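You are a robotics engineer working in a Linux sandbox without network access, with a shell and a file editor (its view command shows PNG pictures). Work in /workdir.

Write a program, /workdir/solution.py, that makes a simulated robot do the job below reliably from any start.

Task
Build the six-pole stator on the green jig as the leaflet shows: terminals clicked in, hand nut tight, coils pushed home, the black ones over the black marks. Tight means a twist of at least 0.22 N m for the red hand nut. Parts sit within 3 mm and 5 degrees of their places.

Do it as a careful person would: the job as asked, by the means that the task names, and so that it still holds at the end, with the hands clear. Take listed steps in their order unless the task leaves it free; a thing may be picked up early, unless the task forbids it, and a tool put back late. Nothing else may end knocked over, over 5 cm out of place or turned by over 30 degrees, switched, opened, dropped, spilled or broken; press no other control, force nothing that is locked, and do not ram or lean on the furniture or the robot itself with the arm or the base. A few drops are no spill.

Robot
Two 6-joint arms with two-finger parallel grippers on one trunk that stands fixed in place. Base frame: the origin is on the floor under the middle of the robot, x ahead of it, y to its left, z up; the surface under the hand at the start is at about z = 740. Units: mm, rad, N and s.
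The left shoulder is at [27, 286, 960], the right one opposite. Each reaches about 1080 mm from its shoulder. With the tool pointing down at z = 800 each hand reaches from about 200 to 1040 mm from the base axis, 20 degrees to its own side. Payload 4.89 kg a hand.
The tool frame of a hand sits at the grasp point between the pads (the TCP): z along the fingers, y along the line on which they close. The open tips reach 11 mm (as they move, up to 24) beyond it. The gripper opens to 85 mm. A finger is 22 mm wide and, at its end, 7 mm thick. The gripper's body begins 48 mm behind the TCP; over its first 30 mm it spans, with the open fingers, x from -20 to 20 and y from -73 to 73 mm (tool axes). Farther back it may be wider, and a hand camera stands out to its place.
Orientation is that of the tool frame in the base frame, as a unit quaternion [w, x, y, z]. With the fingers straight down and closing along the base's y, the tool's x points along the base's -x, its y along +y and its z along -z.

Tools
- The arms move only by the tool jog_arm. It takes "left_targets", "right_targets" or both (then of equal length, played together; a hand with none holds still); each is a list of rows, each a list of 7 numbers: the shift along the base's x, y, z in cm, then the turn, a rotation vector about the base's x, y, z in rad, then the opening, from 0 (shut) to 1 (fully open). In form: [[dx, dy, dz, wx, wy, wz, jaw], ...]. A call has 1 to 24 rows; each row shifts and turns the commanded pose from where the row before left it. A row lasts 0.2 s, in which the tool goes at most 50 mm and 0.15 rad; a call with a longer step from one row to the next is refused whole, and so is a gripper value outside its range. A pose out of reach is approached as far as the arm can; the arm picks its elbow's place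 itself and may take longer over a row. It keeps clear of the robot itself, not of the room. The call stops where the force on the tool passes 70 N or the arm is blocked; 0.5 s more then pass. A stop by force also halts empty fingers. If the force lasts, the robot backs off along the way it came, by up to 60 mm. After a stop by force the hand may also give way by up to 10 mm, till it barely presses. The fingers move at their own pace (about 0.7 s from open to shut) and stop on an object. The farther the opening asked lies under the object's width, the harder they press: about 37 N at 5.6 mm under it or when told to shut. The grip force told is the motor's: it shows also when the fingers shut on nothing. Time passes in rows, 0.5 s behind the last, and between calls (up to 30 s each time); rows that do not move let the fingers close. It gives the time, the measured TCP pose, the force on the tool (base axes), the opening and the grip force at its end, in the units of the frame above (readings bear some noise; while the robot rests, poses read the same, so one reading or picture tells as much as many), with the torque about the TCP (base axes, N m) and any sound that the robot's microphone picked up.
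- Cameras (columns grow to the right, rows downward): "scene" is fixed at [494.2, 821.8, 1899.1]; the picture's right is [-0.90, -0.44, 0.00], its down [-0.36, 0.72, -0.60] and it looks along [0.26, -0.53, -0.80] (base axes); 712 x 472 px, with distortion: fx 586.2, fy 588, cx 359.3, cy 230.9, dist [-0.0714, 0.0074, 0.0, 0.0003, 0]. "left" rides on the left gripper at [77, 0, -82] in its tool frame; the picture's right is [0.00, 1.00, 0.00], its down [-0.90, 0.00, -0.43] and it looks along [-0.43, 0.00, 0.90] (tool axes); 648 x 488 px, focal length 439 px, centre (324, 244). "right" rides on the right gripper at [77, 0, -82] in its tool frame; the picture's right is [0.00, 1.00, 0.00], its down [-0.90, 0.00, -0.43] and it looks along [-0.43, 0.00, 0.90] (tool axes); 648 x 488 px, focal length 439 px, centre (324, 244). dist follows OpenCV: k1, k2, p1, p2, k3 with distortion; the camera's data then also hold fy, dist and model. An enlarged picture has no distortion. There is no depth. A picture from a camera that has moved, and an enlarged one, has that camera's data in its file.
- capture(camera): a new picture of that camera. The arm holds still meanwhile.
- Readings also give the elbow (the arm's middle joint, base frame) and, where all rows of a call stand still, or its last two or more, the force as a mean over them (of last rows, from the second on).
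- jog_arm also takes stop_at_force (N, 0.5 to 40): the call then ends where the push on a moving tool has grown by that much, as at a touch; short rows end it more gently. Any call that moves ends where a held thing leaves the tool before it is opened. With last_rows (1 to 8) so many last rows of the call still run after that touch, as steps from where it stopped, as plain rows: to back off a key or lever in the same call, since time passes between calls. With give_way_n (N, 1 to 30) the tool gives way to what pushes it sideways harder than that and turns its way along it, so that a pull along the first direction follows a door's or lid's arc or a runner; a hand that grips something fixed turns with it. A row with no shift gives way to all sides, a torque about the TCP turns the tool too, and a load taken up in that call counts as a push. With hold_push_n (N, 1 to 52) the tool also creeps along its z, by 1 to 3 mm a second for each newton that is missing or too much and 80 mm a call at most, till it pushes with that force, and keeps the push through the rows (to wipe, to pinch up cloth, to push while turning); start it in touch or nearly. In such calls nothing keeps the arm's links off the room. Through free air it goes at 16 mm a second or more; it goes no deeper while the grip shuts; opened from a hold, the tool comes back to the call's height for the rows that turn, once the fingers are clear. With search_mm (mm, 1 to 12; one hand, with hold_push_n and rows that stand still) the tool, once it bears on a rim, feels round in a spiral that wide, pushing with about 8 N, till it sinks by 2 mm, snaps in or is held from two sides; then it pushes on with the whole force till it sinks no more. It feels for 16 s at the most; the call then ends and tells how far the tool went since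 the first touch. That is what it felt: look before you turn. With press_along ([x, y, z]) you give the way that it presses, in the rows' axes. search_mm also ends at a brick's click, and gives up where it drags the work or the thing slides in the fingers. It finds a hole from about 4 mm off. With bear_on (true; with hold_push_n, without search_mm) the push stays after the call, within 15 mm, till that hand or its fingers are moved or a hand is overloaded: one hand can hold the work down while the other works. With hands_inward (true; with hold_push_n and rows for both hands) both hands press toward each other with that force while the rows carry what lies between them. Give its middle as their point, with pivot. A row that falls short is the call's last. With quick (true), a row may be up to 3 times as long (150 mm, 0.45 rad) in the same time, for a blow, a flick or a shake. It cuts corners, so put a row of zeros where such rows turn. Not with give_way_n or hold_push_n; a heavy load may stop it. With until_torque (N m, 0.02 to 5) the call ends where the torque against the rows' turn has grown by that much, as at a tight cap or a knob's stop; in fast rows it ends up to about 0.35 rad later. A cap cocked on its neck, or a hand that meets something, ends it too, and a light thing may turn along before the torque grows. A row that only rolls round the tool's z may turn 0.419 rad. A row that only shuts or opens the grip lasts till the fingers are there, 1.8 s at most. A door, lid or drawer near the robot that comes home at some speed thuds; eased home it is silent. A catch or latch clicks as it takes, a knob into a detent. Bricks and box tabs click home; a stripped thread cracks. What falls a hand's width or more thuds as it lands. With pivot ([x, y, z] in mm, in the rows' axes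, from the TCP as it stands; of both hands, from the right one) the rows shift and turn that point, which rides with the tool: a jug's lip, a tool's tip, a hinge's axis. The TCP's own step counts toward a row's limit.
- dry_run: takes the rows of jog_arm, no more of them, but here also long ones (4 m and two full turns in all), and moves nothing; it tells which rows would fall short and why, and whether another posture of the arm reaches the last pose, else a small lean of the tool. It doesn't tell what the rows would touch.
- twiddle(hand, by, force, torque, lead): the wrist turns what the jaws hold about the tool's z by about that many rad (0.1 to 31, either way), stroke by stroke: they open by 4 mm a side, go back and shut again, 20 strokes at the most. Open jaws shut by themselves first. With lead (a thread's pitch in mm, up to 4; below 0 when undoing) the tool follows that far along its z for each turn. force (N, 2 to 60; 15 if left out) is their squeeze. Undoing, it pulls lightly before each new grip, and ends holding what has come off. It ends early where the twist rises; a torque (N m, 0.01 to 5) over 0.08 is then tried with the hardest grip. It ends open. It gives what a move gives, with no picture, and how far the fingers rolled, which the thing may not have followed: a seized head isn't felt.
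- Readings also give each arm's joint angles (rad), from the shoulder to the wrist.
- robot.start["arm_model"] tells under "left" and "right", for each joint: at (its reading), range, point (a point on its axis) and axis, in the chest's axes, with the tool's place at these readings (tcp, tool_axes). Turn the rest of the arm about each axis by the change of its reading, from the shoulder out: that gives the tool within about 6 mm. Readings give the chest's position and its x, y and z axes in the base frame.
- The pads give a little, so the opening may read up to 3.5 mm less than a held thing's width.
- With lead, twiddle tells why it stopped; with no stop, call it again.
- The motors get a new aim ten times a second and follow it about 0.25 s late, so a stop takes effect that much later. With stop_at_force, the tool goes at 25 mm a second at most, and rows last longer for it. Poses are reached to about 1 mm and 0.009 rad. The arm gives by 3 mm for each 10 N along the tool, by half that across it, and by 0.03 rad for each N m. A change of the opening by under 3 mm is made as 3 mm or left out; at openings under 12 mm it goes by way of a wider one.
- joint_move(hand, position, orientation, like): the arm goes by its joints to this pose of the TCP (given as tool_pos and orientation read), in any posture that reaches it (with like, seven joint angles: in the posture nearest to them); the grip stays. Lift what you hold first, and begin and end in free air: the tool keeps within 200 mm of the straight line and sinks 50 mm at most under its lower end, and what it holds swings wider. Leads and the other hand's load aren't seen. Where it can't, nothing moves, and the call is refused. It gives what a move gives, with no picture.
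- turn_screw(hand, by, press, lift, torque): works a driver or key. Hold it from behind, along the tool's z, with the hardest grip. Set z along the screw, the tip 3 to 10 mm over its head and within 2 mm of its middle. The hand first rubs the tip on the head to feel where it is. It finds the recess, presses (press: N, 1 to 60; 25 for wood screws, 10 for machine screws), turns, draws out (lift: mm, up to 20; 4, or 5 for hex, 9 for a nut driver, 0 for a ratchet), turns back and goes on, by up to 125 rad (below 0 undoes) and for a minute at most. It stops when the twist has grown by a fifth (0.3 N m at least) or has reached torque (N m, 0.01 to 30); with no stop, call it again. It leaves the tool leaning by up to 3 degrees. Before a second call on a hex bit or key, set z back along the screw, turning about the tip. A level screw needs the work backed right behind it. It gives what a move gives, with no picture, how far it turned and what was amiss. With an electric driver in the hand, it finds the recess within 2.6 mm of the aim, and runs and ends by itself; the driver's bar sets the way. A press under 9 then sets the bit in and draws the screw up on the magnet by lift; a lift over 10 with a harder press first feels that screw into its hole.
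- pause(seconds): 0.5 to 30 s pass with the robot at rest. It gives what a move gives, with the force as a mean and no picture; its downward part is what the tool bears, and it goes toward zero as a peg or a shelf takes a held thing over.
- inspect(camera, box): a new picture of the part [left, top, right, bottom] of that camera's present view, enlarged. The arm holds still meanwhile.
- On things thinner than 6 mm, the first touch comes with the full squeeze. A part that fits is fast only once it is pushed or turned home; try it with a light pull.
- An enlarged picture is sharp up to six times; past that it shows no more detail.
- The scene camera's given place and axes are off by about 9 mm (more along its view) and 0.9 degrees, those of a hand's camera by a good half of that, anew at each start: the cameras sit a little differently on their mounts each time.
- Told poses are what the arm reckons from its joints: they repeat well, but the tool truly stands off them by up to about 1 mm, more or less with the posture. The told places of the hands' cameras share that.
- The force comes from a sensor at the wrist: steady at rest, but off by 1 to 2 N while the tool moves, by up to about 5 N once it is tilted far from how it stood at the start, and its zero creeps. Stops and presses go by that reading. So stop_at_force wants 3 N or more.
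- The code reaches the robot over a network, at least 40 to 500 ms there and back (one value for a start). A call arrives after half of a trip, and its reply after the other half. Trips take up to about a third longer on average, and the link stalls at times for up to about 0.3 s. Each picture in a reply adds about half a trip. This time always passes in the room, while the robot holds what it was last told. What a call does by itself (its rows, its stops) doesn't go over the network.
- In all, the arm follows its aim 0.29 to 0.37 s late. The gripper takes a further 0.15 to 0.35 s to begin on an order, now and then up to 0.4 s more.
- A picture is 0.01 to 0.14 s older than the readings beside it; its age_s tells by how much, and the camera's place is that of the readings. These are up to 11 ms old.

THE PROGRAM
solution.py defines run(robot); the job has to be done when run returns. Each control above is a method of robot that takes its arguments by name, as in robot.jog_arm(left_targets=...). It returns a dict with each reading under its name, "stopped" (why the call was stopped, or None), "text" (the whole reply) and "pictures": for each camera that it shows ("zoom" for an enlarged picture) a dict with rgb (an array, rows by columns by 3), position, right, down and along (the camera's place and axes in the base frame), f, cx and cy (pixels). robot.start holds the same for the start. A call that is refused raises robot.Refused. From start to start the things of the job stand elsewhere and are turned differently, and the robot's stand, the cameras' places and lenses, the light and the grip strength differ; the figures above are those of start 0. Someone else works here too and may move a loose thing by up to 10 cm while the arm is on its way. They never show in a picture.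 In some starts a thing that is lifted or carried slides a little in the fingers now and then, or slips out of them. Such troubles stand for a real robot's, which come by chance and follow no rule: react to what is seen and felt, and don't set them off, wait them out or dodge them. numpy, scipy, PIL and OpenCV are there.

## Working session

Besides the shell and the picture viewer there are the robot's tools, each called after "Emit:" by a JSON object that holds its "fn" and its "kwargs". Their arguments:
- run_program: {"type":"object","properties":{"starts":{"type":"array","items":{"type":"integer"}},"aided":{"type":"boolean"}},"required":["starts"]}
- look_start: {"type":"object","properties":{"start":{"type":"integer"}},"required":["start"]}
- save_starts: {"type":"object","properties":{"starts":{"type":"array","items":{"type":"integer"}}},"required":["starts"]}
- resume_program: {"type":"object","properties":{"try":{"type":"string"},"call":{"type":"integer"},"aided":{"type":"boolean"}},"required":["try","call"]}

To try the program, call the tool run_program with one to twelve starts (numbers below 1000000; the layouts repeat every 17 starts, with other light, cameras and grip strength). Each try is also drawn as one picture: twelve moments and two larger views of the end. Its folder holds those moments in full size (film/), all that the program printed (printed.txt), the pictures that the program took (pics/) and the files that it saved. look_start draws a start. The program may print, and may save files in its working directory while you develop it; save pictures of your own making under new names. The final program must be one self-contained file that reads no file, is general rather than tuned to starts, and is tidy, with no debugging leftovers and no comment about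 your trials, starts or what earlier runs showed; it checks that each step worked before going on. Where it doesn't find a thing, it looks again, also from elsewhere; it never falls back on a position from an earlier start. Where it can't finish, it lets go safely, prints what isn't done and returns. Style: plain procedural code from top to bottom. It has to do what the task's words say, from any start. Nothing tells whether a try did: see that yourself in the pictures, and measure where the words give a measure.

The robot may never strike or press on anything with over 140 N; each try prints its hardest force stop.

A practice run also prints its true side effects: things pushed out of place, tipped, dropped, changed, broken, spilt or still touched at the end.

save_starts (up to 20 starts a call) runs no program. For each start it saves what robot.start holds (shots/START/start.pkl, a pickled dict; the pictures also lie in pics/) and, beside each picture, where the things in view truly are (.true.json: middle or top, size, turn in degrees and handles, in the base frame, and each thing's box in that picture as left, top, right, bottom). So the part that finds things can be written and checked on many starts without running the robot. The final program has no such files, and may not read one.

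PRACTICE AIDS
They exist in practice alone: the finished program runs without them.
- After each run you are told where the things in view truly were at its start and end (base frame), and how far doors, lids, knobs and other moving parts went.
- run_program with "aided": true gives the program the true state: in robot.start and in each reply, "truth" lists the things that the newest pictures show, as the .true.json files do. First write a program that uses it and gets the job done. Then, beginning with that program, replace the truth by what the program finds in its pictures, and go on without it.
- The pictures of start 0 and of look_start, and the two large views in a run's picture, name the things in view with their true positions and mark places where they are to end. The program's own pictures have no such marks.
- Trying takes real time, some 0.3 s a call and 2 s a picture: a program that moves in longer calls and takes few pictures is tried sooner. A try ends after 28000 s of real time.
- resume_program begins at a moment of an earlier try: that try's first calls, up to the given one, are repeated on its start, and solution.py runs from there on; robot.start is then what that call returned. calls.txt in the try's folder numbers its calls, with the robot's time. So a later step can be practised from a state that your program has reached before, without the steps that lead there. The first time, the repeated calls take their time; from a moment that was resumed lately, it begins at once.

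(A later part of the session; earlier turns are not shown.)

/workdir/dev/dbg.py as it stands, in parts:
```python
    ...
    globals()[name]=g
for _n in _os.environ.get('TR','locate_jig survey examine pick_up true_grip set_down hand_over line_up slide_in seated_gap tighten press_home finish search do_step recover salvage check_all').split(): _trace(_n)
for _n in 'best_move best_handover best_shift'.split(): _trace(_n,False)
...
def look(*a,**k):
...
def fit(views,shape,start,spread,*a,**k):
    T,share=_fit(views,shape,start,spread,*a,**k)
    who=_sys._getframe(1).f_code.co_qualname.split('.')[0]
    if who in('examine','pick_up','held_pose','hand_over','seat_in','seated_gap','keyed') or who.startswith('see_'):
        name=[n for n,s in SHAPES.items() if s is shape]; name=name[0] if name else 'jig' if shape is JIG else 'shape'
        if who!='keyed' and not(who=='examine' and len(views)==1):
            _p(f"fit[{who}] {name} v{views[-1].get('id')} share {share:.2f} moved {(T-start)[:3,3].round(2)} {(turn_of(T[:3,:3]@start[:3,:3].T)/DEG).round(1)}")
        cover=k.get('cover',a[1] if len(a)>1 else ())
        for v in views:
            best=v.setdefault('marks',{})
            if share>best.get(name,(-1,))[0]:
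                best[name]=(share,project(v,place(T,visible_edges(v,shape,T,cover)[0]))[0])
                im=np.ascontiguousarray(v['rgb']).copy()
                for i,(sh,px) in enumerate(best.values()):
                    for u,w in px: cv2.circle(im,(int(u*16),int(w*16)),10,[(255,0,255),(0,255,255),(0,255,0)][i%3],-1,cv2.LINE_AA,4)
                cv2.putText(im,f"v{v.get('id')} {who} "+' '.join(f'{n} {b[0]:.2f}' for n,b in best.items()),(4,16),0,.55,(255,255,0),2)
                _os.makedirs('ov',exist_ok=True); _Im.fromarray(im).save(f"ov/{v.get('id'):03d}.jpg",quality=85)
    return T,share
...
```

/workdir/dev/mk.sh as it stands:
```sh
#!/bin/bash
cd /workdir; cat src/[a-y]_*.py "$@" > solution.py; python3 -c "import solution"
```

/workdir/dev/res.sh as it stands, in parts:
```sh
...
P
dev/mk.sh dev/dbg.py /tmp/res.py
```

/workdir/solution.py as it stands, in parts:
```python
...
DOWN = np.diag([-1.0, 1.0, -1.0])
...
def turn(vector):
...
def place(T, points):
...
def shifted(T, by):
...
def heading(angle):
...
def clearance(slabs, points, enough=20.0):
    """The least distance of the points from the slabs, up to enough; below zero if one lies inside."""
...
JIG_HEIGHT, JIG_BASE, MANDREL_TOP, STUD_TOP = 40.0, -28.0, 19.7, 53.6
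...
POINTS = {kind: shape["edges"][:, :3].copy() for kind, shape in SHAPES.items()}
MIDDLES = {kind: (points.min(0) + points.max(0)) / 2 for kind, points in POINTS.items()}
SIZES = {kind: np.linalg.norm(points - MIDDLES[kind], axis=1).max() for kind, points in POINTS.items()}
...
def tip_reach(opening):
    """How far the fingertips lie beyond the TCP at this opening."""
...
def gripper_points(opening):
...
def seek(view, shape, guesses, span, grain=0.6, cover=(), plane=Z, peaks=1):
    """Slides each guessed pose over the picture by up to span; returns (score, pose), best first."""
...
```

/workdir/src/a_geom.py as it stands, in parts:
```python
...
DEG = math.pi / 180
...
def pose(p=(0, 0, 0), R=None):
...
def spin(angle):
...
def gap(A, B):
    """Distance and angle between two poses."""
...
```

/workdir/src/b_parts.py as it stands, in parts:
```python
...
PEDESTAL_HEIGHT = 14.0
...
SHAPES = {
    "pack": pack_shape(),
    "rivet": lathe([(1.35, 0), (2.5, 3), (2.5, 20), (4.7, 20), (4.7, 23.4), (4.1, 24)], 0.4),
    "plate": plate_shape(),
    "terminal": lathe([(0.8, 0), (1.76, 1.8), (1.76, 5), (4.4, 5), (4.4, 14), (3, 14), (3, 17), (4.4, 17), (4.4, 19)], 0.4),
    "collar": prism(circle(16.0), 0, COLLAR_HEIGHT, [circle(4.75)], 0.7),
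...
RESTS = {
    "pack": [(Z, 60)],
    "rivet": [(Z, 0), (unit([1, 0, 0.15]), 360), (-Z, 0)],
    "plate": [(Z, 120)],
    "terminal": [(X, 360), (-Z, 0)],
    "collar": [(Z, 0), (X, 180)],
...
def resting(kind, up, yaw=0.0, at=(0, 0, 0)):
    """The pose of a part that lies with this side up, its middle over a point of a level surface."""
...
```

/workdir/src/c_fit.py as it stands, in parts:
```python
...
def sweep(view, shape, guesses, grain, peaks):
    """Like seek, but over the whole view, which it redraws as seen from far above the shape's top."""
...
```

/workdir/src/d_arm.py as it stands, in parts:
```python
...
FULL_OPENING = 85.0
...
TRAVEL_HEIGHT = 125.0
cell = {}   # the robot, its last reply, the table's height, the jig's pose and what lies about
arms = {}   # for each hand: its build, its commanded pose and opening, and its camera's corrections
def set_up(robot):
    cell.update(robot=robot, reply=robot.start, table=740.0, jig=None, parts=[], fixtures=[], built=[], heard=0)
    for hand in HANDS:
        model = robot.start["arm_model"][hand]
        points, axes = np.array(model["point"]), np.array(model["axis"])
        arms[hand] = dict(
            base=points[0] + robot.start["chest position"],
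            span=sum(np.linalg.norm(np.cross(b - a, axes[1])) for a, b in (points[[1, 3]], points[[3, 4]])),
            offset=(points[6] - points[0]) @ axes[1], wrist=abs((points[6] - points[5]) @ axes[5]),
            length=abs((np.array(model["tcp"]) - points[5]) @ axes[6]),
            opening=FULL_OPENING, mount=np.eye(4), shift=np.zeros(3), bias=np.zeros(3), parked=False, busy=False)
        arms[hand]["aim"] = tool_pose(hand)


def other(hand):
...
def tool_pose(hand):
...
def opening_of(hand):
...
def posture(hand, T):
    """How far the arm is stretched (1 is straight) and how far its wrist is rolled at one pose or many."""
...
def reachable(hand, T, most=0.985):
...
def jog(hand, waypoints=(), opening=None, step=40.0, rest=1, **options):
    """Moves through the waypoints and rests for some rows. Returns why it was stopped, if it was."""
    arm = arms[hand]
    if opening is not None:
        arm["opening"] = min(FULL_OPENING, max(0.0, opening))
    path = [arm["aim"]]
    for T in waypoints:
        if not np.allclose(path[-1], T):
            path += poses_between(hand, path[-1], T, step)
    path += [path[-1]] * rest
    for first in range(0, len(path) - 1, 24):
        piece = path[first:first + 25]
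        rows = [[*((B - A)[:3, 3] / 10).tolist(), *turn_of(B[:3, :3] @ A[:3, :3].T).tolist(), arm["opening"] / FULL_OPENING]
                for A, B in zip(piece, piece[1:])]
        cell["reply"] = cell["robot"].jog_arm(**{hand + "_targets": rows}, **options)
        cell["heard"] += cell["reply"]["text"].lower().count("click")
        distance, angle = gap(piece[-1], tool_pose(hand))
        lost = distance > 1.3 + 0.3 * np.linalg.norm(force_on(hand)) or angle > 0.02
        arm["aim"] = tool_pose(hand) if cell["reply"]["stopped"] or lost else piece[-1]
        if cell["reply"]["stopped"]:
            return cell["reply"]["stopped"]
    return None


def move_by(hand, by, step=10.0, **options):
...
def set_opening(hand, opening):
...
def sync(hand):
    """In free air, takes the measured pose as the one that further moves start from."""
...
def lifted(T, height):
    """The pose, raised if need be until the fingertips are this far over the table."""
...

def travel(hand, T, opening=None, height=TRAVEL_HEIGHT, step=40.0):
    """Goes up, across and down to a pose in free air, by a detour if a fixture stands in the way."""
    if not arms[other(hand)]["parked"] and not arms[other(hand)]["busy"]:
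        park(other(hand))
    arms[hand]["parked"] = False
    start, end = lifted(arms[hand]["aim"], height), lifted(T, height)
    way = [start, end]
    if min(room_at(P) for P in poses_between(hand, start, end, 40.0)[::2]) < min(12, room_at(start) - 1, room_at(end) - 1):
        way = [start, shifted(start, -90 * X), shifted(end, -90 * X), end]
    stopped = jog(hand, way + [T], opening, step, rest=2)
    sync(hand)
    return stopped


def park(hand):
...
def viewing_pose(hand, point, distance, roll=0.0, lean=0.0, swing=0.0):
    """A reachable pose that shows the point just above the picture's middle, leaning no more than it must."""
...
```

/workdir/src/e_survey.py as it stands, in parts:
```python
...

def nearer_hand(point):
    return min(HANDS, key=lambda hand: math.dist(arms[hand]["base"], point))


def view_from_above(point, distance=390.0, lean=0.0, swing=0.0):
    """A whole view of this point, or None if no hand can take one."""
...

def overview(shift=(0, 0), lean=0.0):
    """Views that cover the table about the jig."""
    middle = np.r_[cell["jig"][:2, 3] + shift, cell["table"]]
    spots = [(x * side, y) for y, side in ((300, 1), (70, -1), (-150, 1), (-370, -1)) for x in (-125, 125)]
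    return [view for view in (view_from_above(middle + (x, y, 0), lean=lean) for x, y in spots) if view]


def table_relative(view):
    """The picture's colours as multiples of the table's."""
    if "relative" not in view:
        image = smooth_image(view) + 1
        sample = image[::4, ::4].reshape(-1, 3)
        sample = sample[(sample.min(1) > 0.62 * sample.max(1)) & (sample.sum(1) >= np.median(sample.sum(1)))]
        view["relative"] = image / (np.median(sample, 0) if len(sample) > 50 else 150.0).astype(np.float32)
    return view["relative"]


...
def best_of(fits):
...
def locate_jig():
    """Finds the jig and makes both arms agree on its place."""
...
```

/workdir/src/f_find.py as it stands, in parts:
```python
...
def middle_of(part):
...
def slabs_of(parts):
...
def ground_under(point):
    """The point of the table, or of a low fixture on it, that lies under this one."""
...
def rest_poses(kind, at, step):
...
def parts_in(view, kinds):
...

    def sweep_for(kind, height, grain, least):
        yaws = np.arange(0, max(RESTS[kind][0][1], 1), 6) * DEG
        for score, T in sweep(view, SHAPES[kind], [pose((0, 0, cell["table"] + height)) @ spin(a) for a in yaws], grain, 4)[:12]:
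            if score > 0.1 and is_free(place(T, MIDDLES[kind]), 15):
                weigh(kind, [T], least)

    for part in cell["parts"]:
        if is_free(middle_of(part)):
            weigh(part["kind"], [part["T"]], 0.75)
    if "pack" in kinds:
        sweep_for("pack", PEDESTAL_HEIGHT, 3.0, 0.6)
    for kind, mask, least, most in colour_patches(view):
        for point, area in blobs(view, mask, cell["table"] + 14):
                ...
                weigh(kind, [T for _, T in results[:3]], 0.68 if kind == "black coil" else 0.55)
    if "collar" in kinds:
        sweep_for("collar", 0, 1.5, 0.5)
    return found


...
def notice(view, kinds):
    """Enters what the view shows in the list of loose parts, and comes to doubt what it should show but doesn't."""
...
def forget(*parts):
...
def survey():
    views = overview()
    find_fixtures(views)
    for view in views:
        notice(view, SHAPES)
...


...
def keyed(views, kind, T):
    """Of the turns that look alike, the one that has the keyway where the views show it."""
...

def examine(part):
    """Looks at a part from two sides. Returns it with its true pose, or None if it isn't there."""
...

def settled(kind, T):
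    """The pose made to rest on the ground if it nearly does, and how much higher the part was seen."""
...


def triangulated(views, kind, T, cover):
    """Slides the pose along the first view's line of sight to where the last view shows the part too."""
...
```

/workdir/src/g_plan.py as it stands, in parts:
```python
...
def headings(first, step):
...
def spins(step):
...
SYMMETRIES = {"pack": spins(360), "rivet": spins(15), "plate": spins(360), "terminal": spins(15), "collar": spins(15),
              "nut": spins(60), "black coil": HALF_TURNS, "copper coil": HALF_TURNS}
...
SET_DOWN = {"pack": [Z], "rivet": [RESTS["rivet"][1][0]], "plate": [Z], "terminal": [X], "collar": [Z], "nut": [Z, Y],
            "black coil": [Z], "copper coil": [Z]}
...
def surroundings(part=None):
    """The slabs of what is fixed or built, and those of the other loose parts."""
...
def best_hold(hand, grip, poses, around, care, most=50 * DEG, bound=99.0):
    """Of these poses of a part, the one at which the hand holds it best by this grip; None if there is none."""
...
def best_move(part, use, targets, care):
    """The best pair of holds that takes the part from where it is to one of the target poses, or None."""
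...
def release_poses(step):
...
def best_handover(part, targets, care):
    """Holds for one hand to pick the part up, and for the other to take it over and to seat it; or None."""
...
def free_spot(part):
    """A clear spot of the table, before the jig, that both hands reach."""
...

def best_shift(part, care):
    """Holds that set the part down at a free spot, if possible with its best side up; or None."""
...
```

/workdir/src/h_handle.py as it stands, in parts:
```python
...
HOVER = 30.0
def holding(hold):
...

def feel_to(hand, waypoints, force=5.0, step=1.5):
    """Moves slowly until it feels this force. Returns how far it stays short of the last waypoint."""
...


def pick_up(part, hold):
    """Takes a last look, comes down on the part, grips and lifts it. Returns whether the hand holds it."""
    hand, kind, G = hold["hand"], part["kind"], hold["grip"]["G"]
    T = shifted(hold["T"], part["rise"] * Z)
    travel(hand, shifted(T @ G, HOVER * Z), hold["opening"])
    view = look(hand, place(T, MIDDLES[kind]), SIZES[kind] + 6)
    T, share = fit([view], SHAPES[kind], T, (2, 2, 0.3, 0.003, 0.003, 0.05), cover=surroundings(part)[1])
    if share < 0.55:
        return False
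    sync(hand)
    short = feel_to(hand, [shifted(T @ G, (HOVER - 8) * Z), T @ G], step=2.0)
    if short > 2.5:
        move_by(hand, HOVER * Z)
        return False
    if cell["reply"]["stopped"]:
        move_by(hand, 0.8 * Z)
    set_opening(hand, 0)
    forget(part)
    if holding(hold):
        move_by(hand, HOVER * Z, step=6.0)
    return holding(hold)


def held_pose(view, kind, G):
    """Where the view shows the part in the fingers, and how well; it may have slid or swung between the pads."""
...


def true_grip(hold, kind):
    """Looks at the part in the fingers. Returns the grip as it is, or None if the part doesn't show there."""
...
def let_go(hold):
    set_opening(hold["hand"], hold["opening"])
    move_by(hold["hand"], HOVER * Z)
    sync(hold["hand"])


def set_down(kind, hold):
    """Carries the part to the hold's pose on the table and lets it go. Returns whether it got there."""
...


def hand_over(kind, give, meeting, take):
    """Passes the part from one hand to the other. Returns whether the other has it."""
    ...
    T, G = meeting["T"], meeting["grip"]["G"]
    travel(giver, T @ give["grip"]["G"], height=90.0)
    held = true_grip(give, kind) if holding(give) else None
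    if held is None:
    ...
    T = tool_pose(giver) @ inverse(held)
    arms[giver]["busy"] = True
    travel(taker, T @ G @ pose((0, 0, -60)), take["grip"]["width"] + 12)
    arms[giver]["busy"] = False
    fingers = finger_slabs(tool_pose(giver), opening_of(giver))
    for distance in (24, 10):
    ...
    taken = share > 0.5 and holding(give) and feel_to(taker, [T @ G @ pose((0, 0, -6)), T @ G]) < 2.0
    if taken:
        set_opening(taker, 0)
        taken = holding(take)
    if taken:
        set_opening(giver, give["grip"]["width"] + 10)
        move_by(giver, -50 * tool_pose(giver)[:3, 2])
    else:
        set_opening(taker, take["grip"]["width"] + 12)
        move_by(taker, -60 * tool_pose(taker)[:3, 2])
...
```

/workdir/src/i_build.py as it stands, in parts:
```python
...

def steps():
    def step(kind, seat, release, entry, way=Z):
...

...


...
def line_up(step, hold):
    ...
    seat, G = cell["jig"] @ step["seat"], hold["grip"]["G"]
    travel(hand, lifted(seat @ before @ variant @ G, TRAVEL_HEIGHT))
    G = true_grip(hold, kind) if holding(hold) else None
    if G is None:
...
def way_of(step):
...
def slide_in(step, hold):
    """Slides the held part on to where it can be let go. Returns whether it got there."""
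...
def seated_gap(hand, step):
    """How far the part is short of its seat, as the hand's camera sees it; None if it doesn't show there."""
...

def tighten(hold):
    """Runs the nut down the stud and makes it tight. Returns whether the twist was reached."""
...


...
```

View /tmp/m.png

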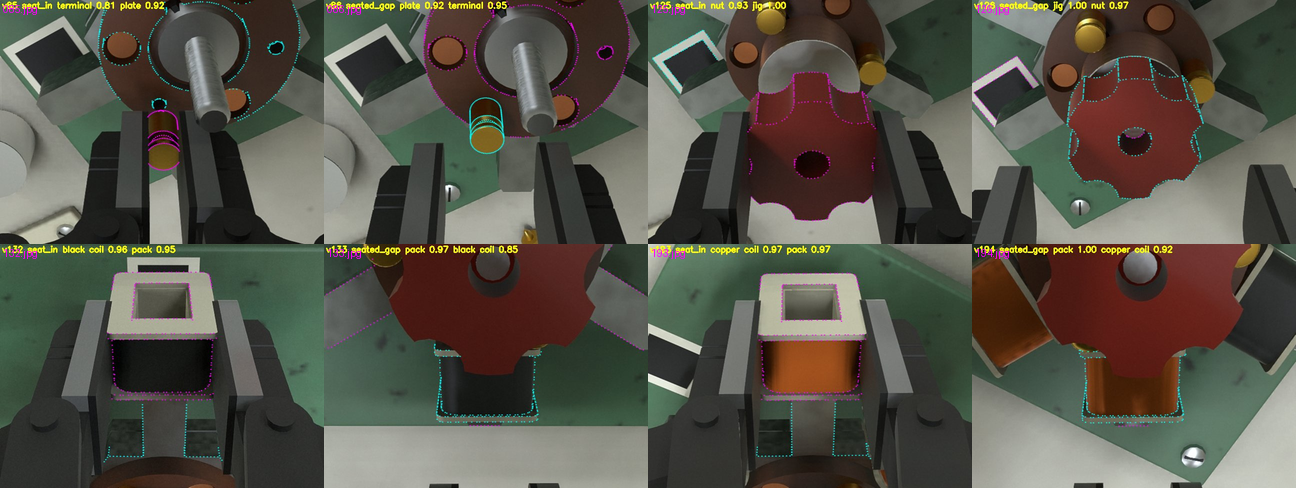

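```bash
cd /workdir && cp -r src /tmp/src_v1 && mkdir -p dev/old && cp -r src dev/old/v1 && python3 - <<'P'
import re
def sub(f,a,b,n=1):
    s=open(f).read(); assert s.count(a)>=1,(f,a); open(f,'w').write(s.replace(a,b) if n==0 else s.replace(a,b,n))
d='src/d_arm.py'
sub(d,'built=[], heard=0)','built=[], snaps=0, lead=None)')
sub(d,'''cell["heard"] += cell["reply"]["text"].lower().count("click")''','''cell["snaps"] += "snap" in cell["reply"]["text"] or "click" in cell["reply"]["text"]''')
sub(d,'''def travel(hand, T, opening=None, height=TRAVEL_HEIGHT, step=40.0):
    """Goes up, across and down to a pose in free air, by a detour if a fixture stands in the way."""''',
'''def travel(hand, T, opening=None, height=TRAVEL_HEIGHT):
    """Goes up, across and down to a pose in free air, round any fixture in the way. Returns whether it got there."""''')
sub(d,'''    stopped = jog(hand, way + [T], opening, step, rest=2)
    sync(hand)
    return stopped''','''    jog(hand, way + [T], opening, rest=2)
    sync(hand)
    return gap(T, tool_pose(hand))[0] < 6''')

f='src/f_find.py'
sub(f,'''    if "pack" in kinds:
        sweep_for("pack", PEDESTAL_HEIGHT, 3.0, 0.6)''','''    for height in (PEDESTAL_HEIGHT, 0) if "pack" in kinds else ():
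        sweep_for("pack", Z, height, 3.0, 0.6)''')
sub(f,'''    if "collar" in kinds:
        sweep_for("collar", 0, 1.5, 0.5)''','''    for up in (Z, X) if "collar" in kinds else ():
        sweep_for("collar", up, 0, 1.5, 0.5 if up is Z else 0.65)''')
sub(f,'''    def sweep_for(kind, height, grain, least):
        yaws = np.arange(0, max(RESTS[kind][0][1], 1), 6) * DEG
        for score, T in sweep(view, SHAPES[kind], [pose((0, 0, cell["table"] + height)) @ spin(a) for a in yaws], grain, 4)[:12]:''',
'''    def sweep_for(kind, up, height, grain, least):
        yaws = range(0, 60, 6) if kind == "pack" else range(0, 1 if up is Z else 180, 10)
        guesses = [resting(kind, up, a * DEG, (cell["table"] + height) * Z) for a in yaws]
        for score, T in sweep(view, SHAPES[kind], guesses, grain, 4)[:12]:''')
P
cat > /tmp/edit2.py <<'P'
def sub(f,a,b):
    s=open(f).read(); assert s.count(a)==1,(f,a,s.count(a)); open(f,'w').write(s.replace(a,b))
P
cat dev/t_find.py dev/lg.py
```

```text
exec(open('/workdir/dev/lg.py').read())
np.set_printoptions(precision=1,suppress=True,linewidth=170)
N={'lamination pack':'pack','copper rivet':'rivet','terminal plate':'plate','clamp collar':'collar','brass terminal':'terminal','red hand nut':'nut'}
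ims=[]
for s in map(int,sys.argv[1:]):
    d=loadlog(s); things=list({(t['name'],tuple(t['centre'])):t for t in d['truth']}.values()); V=d['survey']
    cell.update(table=d['Jl'][2,3]-40,jig=d['Jl'],parts=[],fixtures=[],built=[])
    for v in V:
        if v['hand']=='right': v['T']=shifted(v['T'],(d['Jl']-d['Jr'])[:3,3])
    added=[]; 
    def add_fixture(shape,T): added.append((shape,T)); cell['fixtures']+=moved_slabs(shape['slabs'],T)
    t0=time.time(); find_fixtures(V); t1=time.time()
    print(s,'fix',[('L' if sh is LEAFLET else 'R',(T[:2,3]-d['Jl'][:2,3]).round().tolist(),round(math.degrees(math.atan2(T[1,0],T[0,0])))) for sh,T in added[1:]],f'{t1-t0:.1f}s')
    log=[]
    for v in V:
        log+=parts_in(v,SHAPES) if 0 else []
        notice(v,SHAPES)
    out=[]; used=set()
    for p in cell['parts']:
        m=middle_of(p); c=[(np.linalg.norm(np.array(t['centre'])-m),i) for i,t in enumerate(things) if N.get(t['name'],t['name'])==p['kind']]
        if c and min(c)[0]<12:
            used.add(min(c)[1]); tl=math.degrees(math.acos(p['T'][2,2])); t=things[min(c)[1]]
            if min(c)[0]>4 or abs(tl-t['tilt'])>20 or p['share']<0.65: out.append(f"({p['kind']} d{min(c)[0]:.0f} tilt{tl:.0f}/{t['tilt']} s{p['share']:.2f})")
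        else: out.append(f"EXTRA {p['kind']} {m} s{p['share']:.2f}")
    out+=[f"MISS {t['name']} {t['centre']}" for i,t in enumerate(things) if i not in used]
    print('   ',f'{time.time()-t1:.1f}s',len(cell['parts']),'; '.join(out))
    ims+=[overlay(V[k],added+[(SHAPES[p['kind']],p['T']) for p in cell['parts']]) for k in(3,4,7)]
grid(ims[:12],'/tmp/a.png',3)
import sys,pickle,glob,time
sys.path.insert(0,'/workdir')
for f in sorted(glob.glob('/workdir/src/[a-y]_*.py')): exec(open(f).read())
from PIL import Image
def loadlog(s):
    d=pickle.load(open(f'/workdir/runs/00{7 if s<9 else 8}_start{s}/log.pkl','rb'))
    for v in d['survey']:
        v['T']=v['tool']@CAMERA_MOUNT@d['mount'][v['hand']]; v['fingers']=finger_slabs(v['tool'],85)
    d['things']={t['name']:t for t in d['truth']}
    return d
def overlay(view,items,k=1,cover=()):
    im=cv2.resize(np.ascontiguousarray(view['rgb']),None,fx=k,fy=k,interpolation=cv2.INTER_CUBIC)
    for shape,T in items:
        P,_=visible_edges(view,shape,T,cover)
        for u,v in (project(view,place(T,P))[0]+0.5)*k-0.5: cv2.circle(im,(int(u*16),int(v*16)),12,(255,0,255),-1,cv2.LINE_AA,4)
    return im
def grid(ims,out,cols=2,scale=1):
    if scale!=1: ims=[cv2.resize(i,None,fx=scale,fy=scale,interpolation=cv2.INTER_AREA) for i in ims]
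    h=max(i.shape[0] for i in ims);w=max(i.shape[1] for i in ims)
    W=np.zeros((h*((len(ims)+cols-1)//cols),w*cols,3),np.uint8)
    for n,i in enumerate(ims): W[n//cols*h:n//cols*h+i.shape[0],n%cols*w:n%cols*w+i.shape[1]]=i
    Image.fromarray(W).save(out)
```

```bash
cd /workdir && cat > /tmp/e.py <<'P'
exec(open('/tmp/edit2.py').read())
d='src/d_arm.py'
sub(d,'''opening=FULL_OPENING, mount=np.eye(4), shift=np.zeros(3), bias=np.zeros(3), parked=False, busy=False)''',
'''opening=FULL_OPENING, hold=None, parked=False, mount=np.eye(4), shift=np.zeros(3), bias=np.zeros(3))''')
sub(d,'''    if not arms[other(hand)]["parked"] and not arms[other(hand)]["busy"]:''','''    if not arms[other(hand)]["parked"] and not arms[other(hand)]["hold"]:''')

f='src/f_find.py'
s=open(f).read()
i=s.index('def examine(part):'); j=s.index('def settled(')
s=s[:i]+'''def two_views(hand, point, radius):
    """Enlarged views of a point: from where the hand is, and from another side."""
    views = [look(hand, point, radius)]
    for swing in (0.6, -0.6, 0.0):
        T = viewing_pose(hand, point, 235, 0.0, 0.45, swing * (1 if hand == "left" else -1))
        if T is not None:
            travel(hand, T)
            return views + [look(hand, point, radius)]
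    return views


def any_poses(kind, middle):
    """Poses about a middle for all ways in which the part can lie, propped up or not."""
    most = {"pack": 40, "plate": 50, "nut": 180, "rivet": 180, "terminal": 180}.get(kind, 90)
    period = RESTS[kind][0][1] if kind != "terminal" else 0
    turns = [turn(tilt * DEG * heading(toward)) @ turn(yaw * DEG * Z)
             for tilt in range(0, most + 1, 10 if most < 90 else 15)
             for toward in np.linspace(0, 2 * math.pi, 1 + round((20 if most >= 90 else 30) * math.sin(tilt * DEG)), endpoint=False)
             for yaw in range(0, max(period, 1), 5 if kind == "pack" else 15)]
    return [pose(middle - R @ MIDDLES[kind], R) for R in turns]


def pose_in(views, kind, guesses, span, cover, tries):
    """The pose near one of the guesses that best fits the views, and how well."""
    reach, fits = (1.2, 0.7, 0.4, 0.3), []
    for _, T in seek(views[0], SHAPES[kind], guesses, span, SIZES[kind] / 25, cover)[:tries]:
        T = fit(views[:1], SHAPES[kind], T, (2, 2, 0.5, 0.05, 0.05, 0.1), (1.8, *reach), cover, most=300)[0]
        fits.append(fit(views, SHAPES[kind], triangulated(views, kind, T, cover), (2, 2, 2, 0.1, 0.1, 0.1), reach, cover))
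    return best_of(fits)


def examine(part):
    """Looks at a part from two sides. Returns it with its true pose, or None if it isn't there."""
    kind, point = part["kind"], middle_of(part)
    hand = "left" if kind != "terminal" and reachable("left", pose(point, DOWN), 0.96) else nearer_hand(point)
    T = viewing_pose(hand, point, 235)
    if T is None:
        forget(part)
        return None
    travel(hand, T, FULL_OPENING)
    notice(look(hand), SHAPES)
    part = min([old for old in cell["parts"] if old["kind"] == kind and math.dist(middle_of(old), point) < 30] or [part],
               key=lambda old: math.dist(middle_of(old), point))
    forget(part)
    point = middle_of(part)
    views = two_views(hand, point, SIZES[kind] + 10)
    cover = slabs_of(cell["built"] + [old for old in cell["parts"] if old["share"] > 0.7])
    at = np.r_[point[:2], part["T"][2, 3]] if kind in ("pack", "plate") else ground_under(point)
    T, share = pose_in(views, kind, rest_poses(kind, at, 4 if kind == "pack" else 10), 9, cover, 4)
    if share < 0.7:
        T, share = best_of([(T, share), pose_in(views, kind, any_poses(kind, point), 9, cover, 10)])
    if share < 0.55:
        cell["leads"].append(point)
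        return None
    T, rise = settled(kind, keyed(views, kind, T))
    part = dict(kind=kind, T=T, rise=rise, share=1.0, seen=None)
    cell["parts"].append(part)
    return part


'''+s[j:]
s+='''

def vantage_points(lead):
    """Point, distance, lean and swing of the views to take in search of a part: about a lead, or all over the table."""
    if lead is not None:
        lead = np.r_[lead[:2], cell["table"]]
        return ([(lead, 330, 0.0, 0.0), (lead, 280, 0.5, 0.7), (lead, 280, 0.5, -0.7)]
                + [(lead + 140 * way, 330, 0.0, 0.0) for way in headings(45, 90)])
    middle = np.r_[cell["jig"][:2, 3], cell["table"]]
    return ([(middle + (x, y, 0), 390, 0.0, 0.0) for x, y in OVERVIEW]
            + [(middle + (x * side, y, 0), 300, 0.3, 0.5 * side) for y, side in zip(range(470, -600, -170), [1, -1] * 4)
               for x in (-260, -90, 80, 250)])


def search(kind, lead=None):
    """Looks until it has found a further part of this kind. Returns it, or None."""
    known = [middle_of(part) for part in cell["parts"] if part["kind"] == kind]
    for point, distance, lean, swing in vantage_points(lead):
        view = view_from_above(point, distance, lean, swing)
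        if view:
            notice(view, SHAPES)
        for part in [part for part in cell["parts"] if part["kind"] == kind]:
            if all(math.dist(middle_of(part), old) > 12 for old in known):
                part = examine(part)
                if part:
                    return part
    return None


def find_part(kind):
    """The next part of this kind, looked at closely: one that has gone astray comes first. None if there is none."""
    while True:
        known = [part for part in cell["parts"] if part["kind"] == kind]
        if cell["leads"]:
            part = search(kind, cell["leads"].pop())
            cell["leads"].clear()
        elif known:
            part = examine(max(known, key=lambda part: part["share"]))
        else:
            return search(kind)
        if part:
            return part
'''
open(f,'w').write(s)
sub(d,'lead=None)','leads=[])')
e='src/e_survey.py'
s=open(e).read()
i=s.index('def overview('); j=s.index('def table_relative')
s=s[:i]+s[j:]
s=s.replace('''def nearer_hand''','''OVERVIEW = [(x * side, y) for y, side in ((300, 1), (70, -1), (-150, 1), (-370, -1)) for x in (-125, 125)]


def nearer_hand''',1)
open(e,'w').write(s)
sub(f,'''    views = overview()
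''','''    views = [view_from_above(np.r_[cell["jig"][:2, 3] + spot, cell["table"]]) for spot in OVERVIEW]
    views = [view for view in views if view]
''')

g='src/g_plan.py'
s=open(g).read()
i=s.index('def best_shift(')
s=s[:i]+'''def set_down_poses(kind, up, spot):
    return np.concatenate([resting(kind, up, a * DEG, spot + 0.8 * Z) @ SYMMETRIES[kind] for a in range(0, 360, 30)])


def best_shift(part, care):
    """Holds that set the part down at a free spot, if possible with its best side up; or None."""
    kind, spot = part["kind"], free_spot(part)
    for up in SET_DOWN[kind]:
        holds = best_move(part, "shift", set_down_poses(kind, up, spot), care)
        if holds:
            return holds
    return None


def plan(part, step):
    """What to do with the part ("build" or "shift") and the holds for it; or None."""
    targets = release_poses(step)
    for care in (2.0, 0.0, -3.0):
        holds = best_move(part, "build", targets, care) or best_handover(part, targets, care)
        if holds:
            return "build", holds
        holds = best_shift(part, care)
        if holds:
            return "shift", holds
    return None, None
'''
open(g,'w').write(s)

h='src/h_handle.py'
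sub(h,'''def feel_to(''','''def grasp(hold):
    arms[hold["hand"]]["hold"] = hold
    set_opening(hold["hand"], 0)
    return holding(hold)


def release(hand, opening):
    arms[hand]["hold"] = None
    set_opening(hand, opening)


def feel_to(''')
s=open(h).read()
i=s.index('def pick_up('); j=s.index('def held_pose')
s=s[:i]+'''def pick_up(part, hold):
    """Takes a last look, comes down on the part, grips and lifts it. Returns whether the hand holds it."""
    hand, kind, G = hold["hand"], part["kind"], hold["grip"]["G"]
    T = shifted(hold["T"], part["rise"] * Z)
    if not travel(hand, shifted(T @ G, HOVER * Z), hold["opening"]):
        return False
    view = look(hand, place(T, MIDDLES[kind]), SIZES[kind] + 6)
    cover = slabs_of(cell["built"]) + surroundings(part)[1]
    T, share = fit([view], SHAPES[kind], T, (2, 2, 0.3, 0.003, 0.003, 0.05), cover=cover)
    if share < 0.55:
        return False
    sync(hand)
    short = feel_to(hand, [shifted(T @ G, (HOVER - 8) * Z), T @ G], step=2.0)
    if short < 2.5 and cell["reply"]["stopped"]:
        move_by(hand, 0.8 * Z)
    if short > 2.5 or not grasp(hold):
        let_go(hold)
        return False
    forget(part)
    return feel_to(hand, [shifted(arms[hand]["aim"], HOVER * Z)], 15.0, 5.0) < 5 and holding(hold)


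'''+s[j:]
s=s.replace('''    set_opening(hold["hand"], hold["opening"])
    move_by(hold["hand"], HOVER * Z)''','''    release(hold["hand"], hold["opening"])
    move_by(hold["hand"], HOVER * Z)''')
i=s.index('def set_down('); j=s.index('def hand_over')
s=s[:i]+'''def has_something(hand):
    return opening_of(hand) > 0.8


def set_down(kind, hold):
    """Carries the part to the hold's pose on the table and lets it go, unless it is lost on the way."""
    hand, G = hold["hand"], hold["grip"]["G"]
    if not travel(hand, shifted(hold["T"] @ G, HOVER * Z)) or not has_something(hand):
        return
    seen = true_grip(hold, kind)
    T = hold["T"] @ G
    if seen is not None and gap(seen, G)[1] < 0.3 and reachable(hand, hold["T"] @ seen):
        T = hold["T"] @ seen
    sync(hand)
    feel_to(hand, [shifted(T, (HOVER - 8) * Z), shifted(T, (-1.0 if seen is not None else -8.0) * Z)], 4.0, 2.0)
    if has_something(hand):
        let_go(hold)
        cell["parts"].append(dict(kind=kind, T=hold["T"], share=1.01, seen=None))


def free_hands(kind):
    """Sets down what a hand still holds, and notes where a hand has lost its part."""
    for hand in HANDS:
        for up in (SET_DOWN[kind] + [Z]) * 2:
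            hold = arms[hand]["hold"]
            if hold and has_something(hand):
                end = best_hold(hand, hold["grip"], set_down_poses(kind, up, free_spot(None)), surroundings(), 0.0)
                if end:
                    set_down(kind, end)
        if arms[hand]["hold"]:
            cell["leads"].append(place(tool_pose(hand), (0, 0, 20)))
            arms[hand]["hold"] = None


'''+s[j:]
s=s.replace('''    travel(giver, T @ give["grip"]["G"], height=90.0)
    held = true_grip(give, kind) if holding(give) else None''','''    arrived = travel(giver, T @ give["grip"]["G"], height=90.0)
    held = true_grip(give, kind) if arrived and holding(give) else None''')
s=s.replace('''    arms[giver]["busy"] = True
''','').replace('''    arms[giver]["busy"] = False
''','')
s=s.replace('''    if taken:
        set_opening(taker, 0)
        taken = holding(take)
    if taken:
        set_opening(giver, give["grip"]["width"] + 10)''','''    taken = taken and grasp(take)
    if taken:
        release(giver, give["grip"]["width"] + 10)''')
s=s.replace('''        set_opening(taker, take["grip"]["width"] + 12)''','''        release(taker, take["grip"]["width"] + 12)''')
open(h,'w').write(s)

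b='src/i_build.py'
sub(b,'''    travel(hand, lifted(seat @ before @ variant @ G, TRAVEL_HEIGHT))
    G = true_grip(hold, kind) if holding(hold) else None''','''    arrived = travel(hand, lifted(seat @ before @ variant @ G, TRAVEL_HEIGHT))
    G = true_grip(hold, kind) if arrived and holding(hold) else None''')
s=open(b).read()
i=s.index('def tighten(')
s=s[:i]+'''def tighten(hand):
    """Runs the nut down the stud and makes it tight. Returns whether the twist was reached."""
    arms[hand]["hold"] = None
    for _ in range(6):
        cell["reply"] = cell["robot"].twiddle(hand=hand, by=31, force=15, torque=NUT_TORQUE, lead=1.25)
        sync(hand)
        arms[hand]["opening"] = opening_of(hand)
        if cell["reply"]["stopped"]:
            return "torque asked" in cell["reply"]["stopped"]
    return False


def press_home(step, short):
    """Pushes a coil along its pole, with the fingers astride the pole, or another part down. Returns the hand or None."""
    kind, seat, way = step["kind"], cell["jig"] @ step["seat"], way_of(step)
    if "coil" in kind:
        opening, force, pushes = 16.0, 32.0, [pose((21, 0, tip_reach(16) - 4), DOWN) @ S for S in spins(180)]
    else:
        top = POINTS[kind][:, 2].max()
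        opening, force = {"pack": (62.0, 10.0), "plate": (38.0, 10.0), "collar": (14.0, 10.0), "rivet": (0.0, 12.0)}.get(kind, (0.0, 30.0))
        pushes = [spin(a * DEG) @ pose((0, 0, top + tip_reach(opening)), DOWN) for a in range(30, 390, 60 if kind == "pack" else 30)]
    fixed = surroundings()[0]
    options = [(clearance(fixed, place(seat @ G, gripper_points(opening)), 3.0) - 0.3 * abs(posture(hand, seat @ G)[1]), hand, G)
               for hand in HANDS for G in pushes if reachable(hand, seat @ G) and reachable(hand, shifted(seat @ G, way * (short + 6)))]
    if not options:
        return None
    _, hand, G = max(options, key=lambda option: option[0] + (option[1] == "left"))
    if travel(hand, shifted(seat @ G, way * (short + 6)), opening, JIG_HEIGHT + 70):
        feel_to(hand, [shifted(seat @ G, -way * force * (0.25 if "coil" in kind else 0.5))], force, 1.2)
        jog(hand, [shifted(seat @ G, way * 6)], step=10.0)
    move_by(hand, (HOVER + 10) * Z)
    sync(hand)
    return hand


def finish(step, hand, snaps):
    """Looks whether the part sits, and presses it home if it doesn't. Returns whether it does in the end."""
    kind = step["kind"]
    for pressed in range(3):
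        short = seated_gap(hand, step)
        if short is None:
            return False
        clicked = kind != "terminal" or cell["snaps"] > snaps or pressed > 0
        if short < 1.5 and clicked:
            return True
        hand = pressed < 2 and kind != "nut" and press_home(step, short)
        if not hand:
            return False


def seat_part(step, hold):
    """Brings the held part into its seat and makes it fast. Returns whether it sits."""
    hand, kind, snaps = hold["hand"], step["kind"], cell["snaps"]
    if not slide_in(step, hold):
        lost_at_seat = not has_something(hand) and math.dist(tool_pose(hand)[:3, 3], cell["jig"][:3, 3]) < 130
        if lost_at_seat and kind != "nut":
            cell["leads"].append(tool_pose(hand)[:3, 3])
            move_by(hand, HOVER * Z)
            release(hand, FULL_OPENING)
            return finish(step, hand, snaps)
        return False
    tight = kind != "nut" or tighten(hand)
    let_go(hold)
    cell["leads"].append(cell["jig"][:3, 3])
    if "coil" in kind:
        hand = press_home(step, step["release"]) or hand
    return finish(step, hand, snaps) and tight


def do_step(step):
    """Finds a part for the step and builds it in, trying anew after any mishap. Returns whether it sits."""
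    kind = step["kind"]
    for attempt in range(12):
        part = find_part(kind)
        if part is None:
            return False
        use, holds = plan(part, step)
        if use is None:
            part["share"] = 0.5
        elif pick_up(part, holds[0]):
            if use == "shift":
                set_down(kind, holds[1])
            elif (len(holds) == 2 or hand_over(kind, *holds)) and seat_part(step, holds[-1]):
                cell["built"].append(dict(kind=kind, T=cell["jig"] @ step["seat"]))
                cell["leads"].clear()
                return True
        free_hands(kind)
    return False


def run(robot):
    set_up(robot)
    if not locate_jig():
        print("Not done: the jig wasn't found.")
        return
    survey()
    for step in steps():
        if not do_step(step):
            print("Not done:", step["kind"])
            break
    else:
        print("The stator is built.")
    for hand in HANDS:
        park(hand)
'''
s=s.replace('''def steps():''','''NUT_TORQUE = 0.3


def steps():''',1)
open(b,'w').write(s)

sub('dev/dbg.py',"finish search do_step recover salvage check_all","finish search do_step free_hands salvage check_all")
sub('dev/dbg.py',"heard=0","snaps=0,leads=[]")
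sub('dev/dbg.py',"if who in('examine',","if who in('pose_in',")
sub('dev/dbg.py',"not(who=='examine' and len(views)==1)","not(who=='pose_in' and len(views)==1)")
P
python3 /tmp/e.py && dev/mk.sh dev/dbg.py && python3 -m pyflakes solution.py 2>/dev/null | head; OMP_NUM_THREADS=1 python3 dev/t_find.py 0 1 2 3 12 14 16
```

```text
0 fix [('L', [220.0, 85.0], -2), ('R', [160.0, 85.0], 0), ('R', [105.0, -150.0], 0)] 2.9s
    13.7s 18 
1 fix [('L', [223.0, 0.0], 0), ('R', [105.0, -151.0], 0), ('R', [160.0, 85.0], 0)] 3.7s
    12.0s 18 EXTRA terminal [ 577.4 -288.5  745.9] s0.68; EXTRA nut [ 987.2 -259.   752. ] s0.90
2 fix [('L', [215.0, -86.0], -1), ('R', [104.0, -150.0], 0), ('R', [160.0, 85.0], 0)] 3.4s
    13.1s 18 (terminal d6 tilt90/90 s0.70); EXTRA nut [667.6 -50.8 750.7] s0.90; EXTRA terminal [ 630.3 -352.1  744.7] s0.90
3 fix [('L', [231.0, 8.0], 1), ('R', [105.0, -151.0], 0), ('R', [160.0, 85.0], 0)] 3.2s
    12.3s 18 (rivet d5 tilt0/0 s0.90); EXTRA nut [486.7 -63.  751.6] s0.84; (terminal d6 tilt90/90 s0.58); EXTRA terminal [ 801.4 -360.7  745.6] s0.66
12 fix [('L', [206.0, -21.0], -2), ('R', [160.0, 85.0], 0), ('R', [104.0, -149.0], 0)] 3.4s
    12.2s 18 (terminal d4 tilt90/90 s0.70)
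14 fix [('L', [209.0, 9.0], -2), ('R', [105.0, -150.0], 0)] 3.3s
    12.3s 20 EXTRA collar [829.9 176.2 756.5] s0.50; EXTRA collar [796.8 -77.  756.4] s0.54; (rivet d6 tilt0/0 s0.93); (terminal d5 tilt90/90 s0.85); EXTRA nut [830.1  31.7 751. ] s0.97
16 fix [('L', [200.0, 36.0], 0), ('R', [160.0, 84.0], 0), ('R', [105.0, -150.0], 0)] 3.3s
    12.5s 20 EXTRA collar [829.7 175.7 756.8] s0.48; (terminal d4 tilt90/90 s0.69); (black coil d2 tilt0/0 s0.61); EXTRA terminal [484.7  12.7 745.2] s0.63; (terminal d4 tilt90/90 s0.90); EXTRA nut [ 614.8 -156.3  751.2] s0.87; EXTRA collar [ 797.2 -131.8  756.9] s0.74
```

```bash
cd /workdir && cat > /tmp/e.py <<'P'
exec(open('/tmp/edit2.py').read())
b='src/i_build.py'
sub(b,'''        if use is None:
            part["share"] = 0.5
        elif pick_up(part, holds[0]):''','''        part["share"] = 0.5
        if use and pick_up(part, holds[0]):''')
P
python3 /tmp/e.py && dev/mk.sh dev/dbg.py
```

```text
(no output)
```

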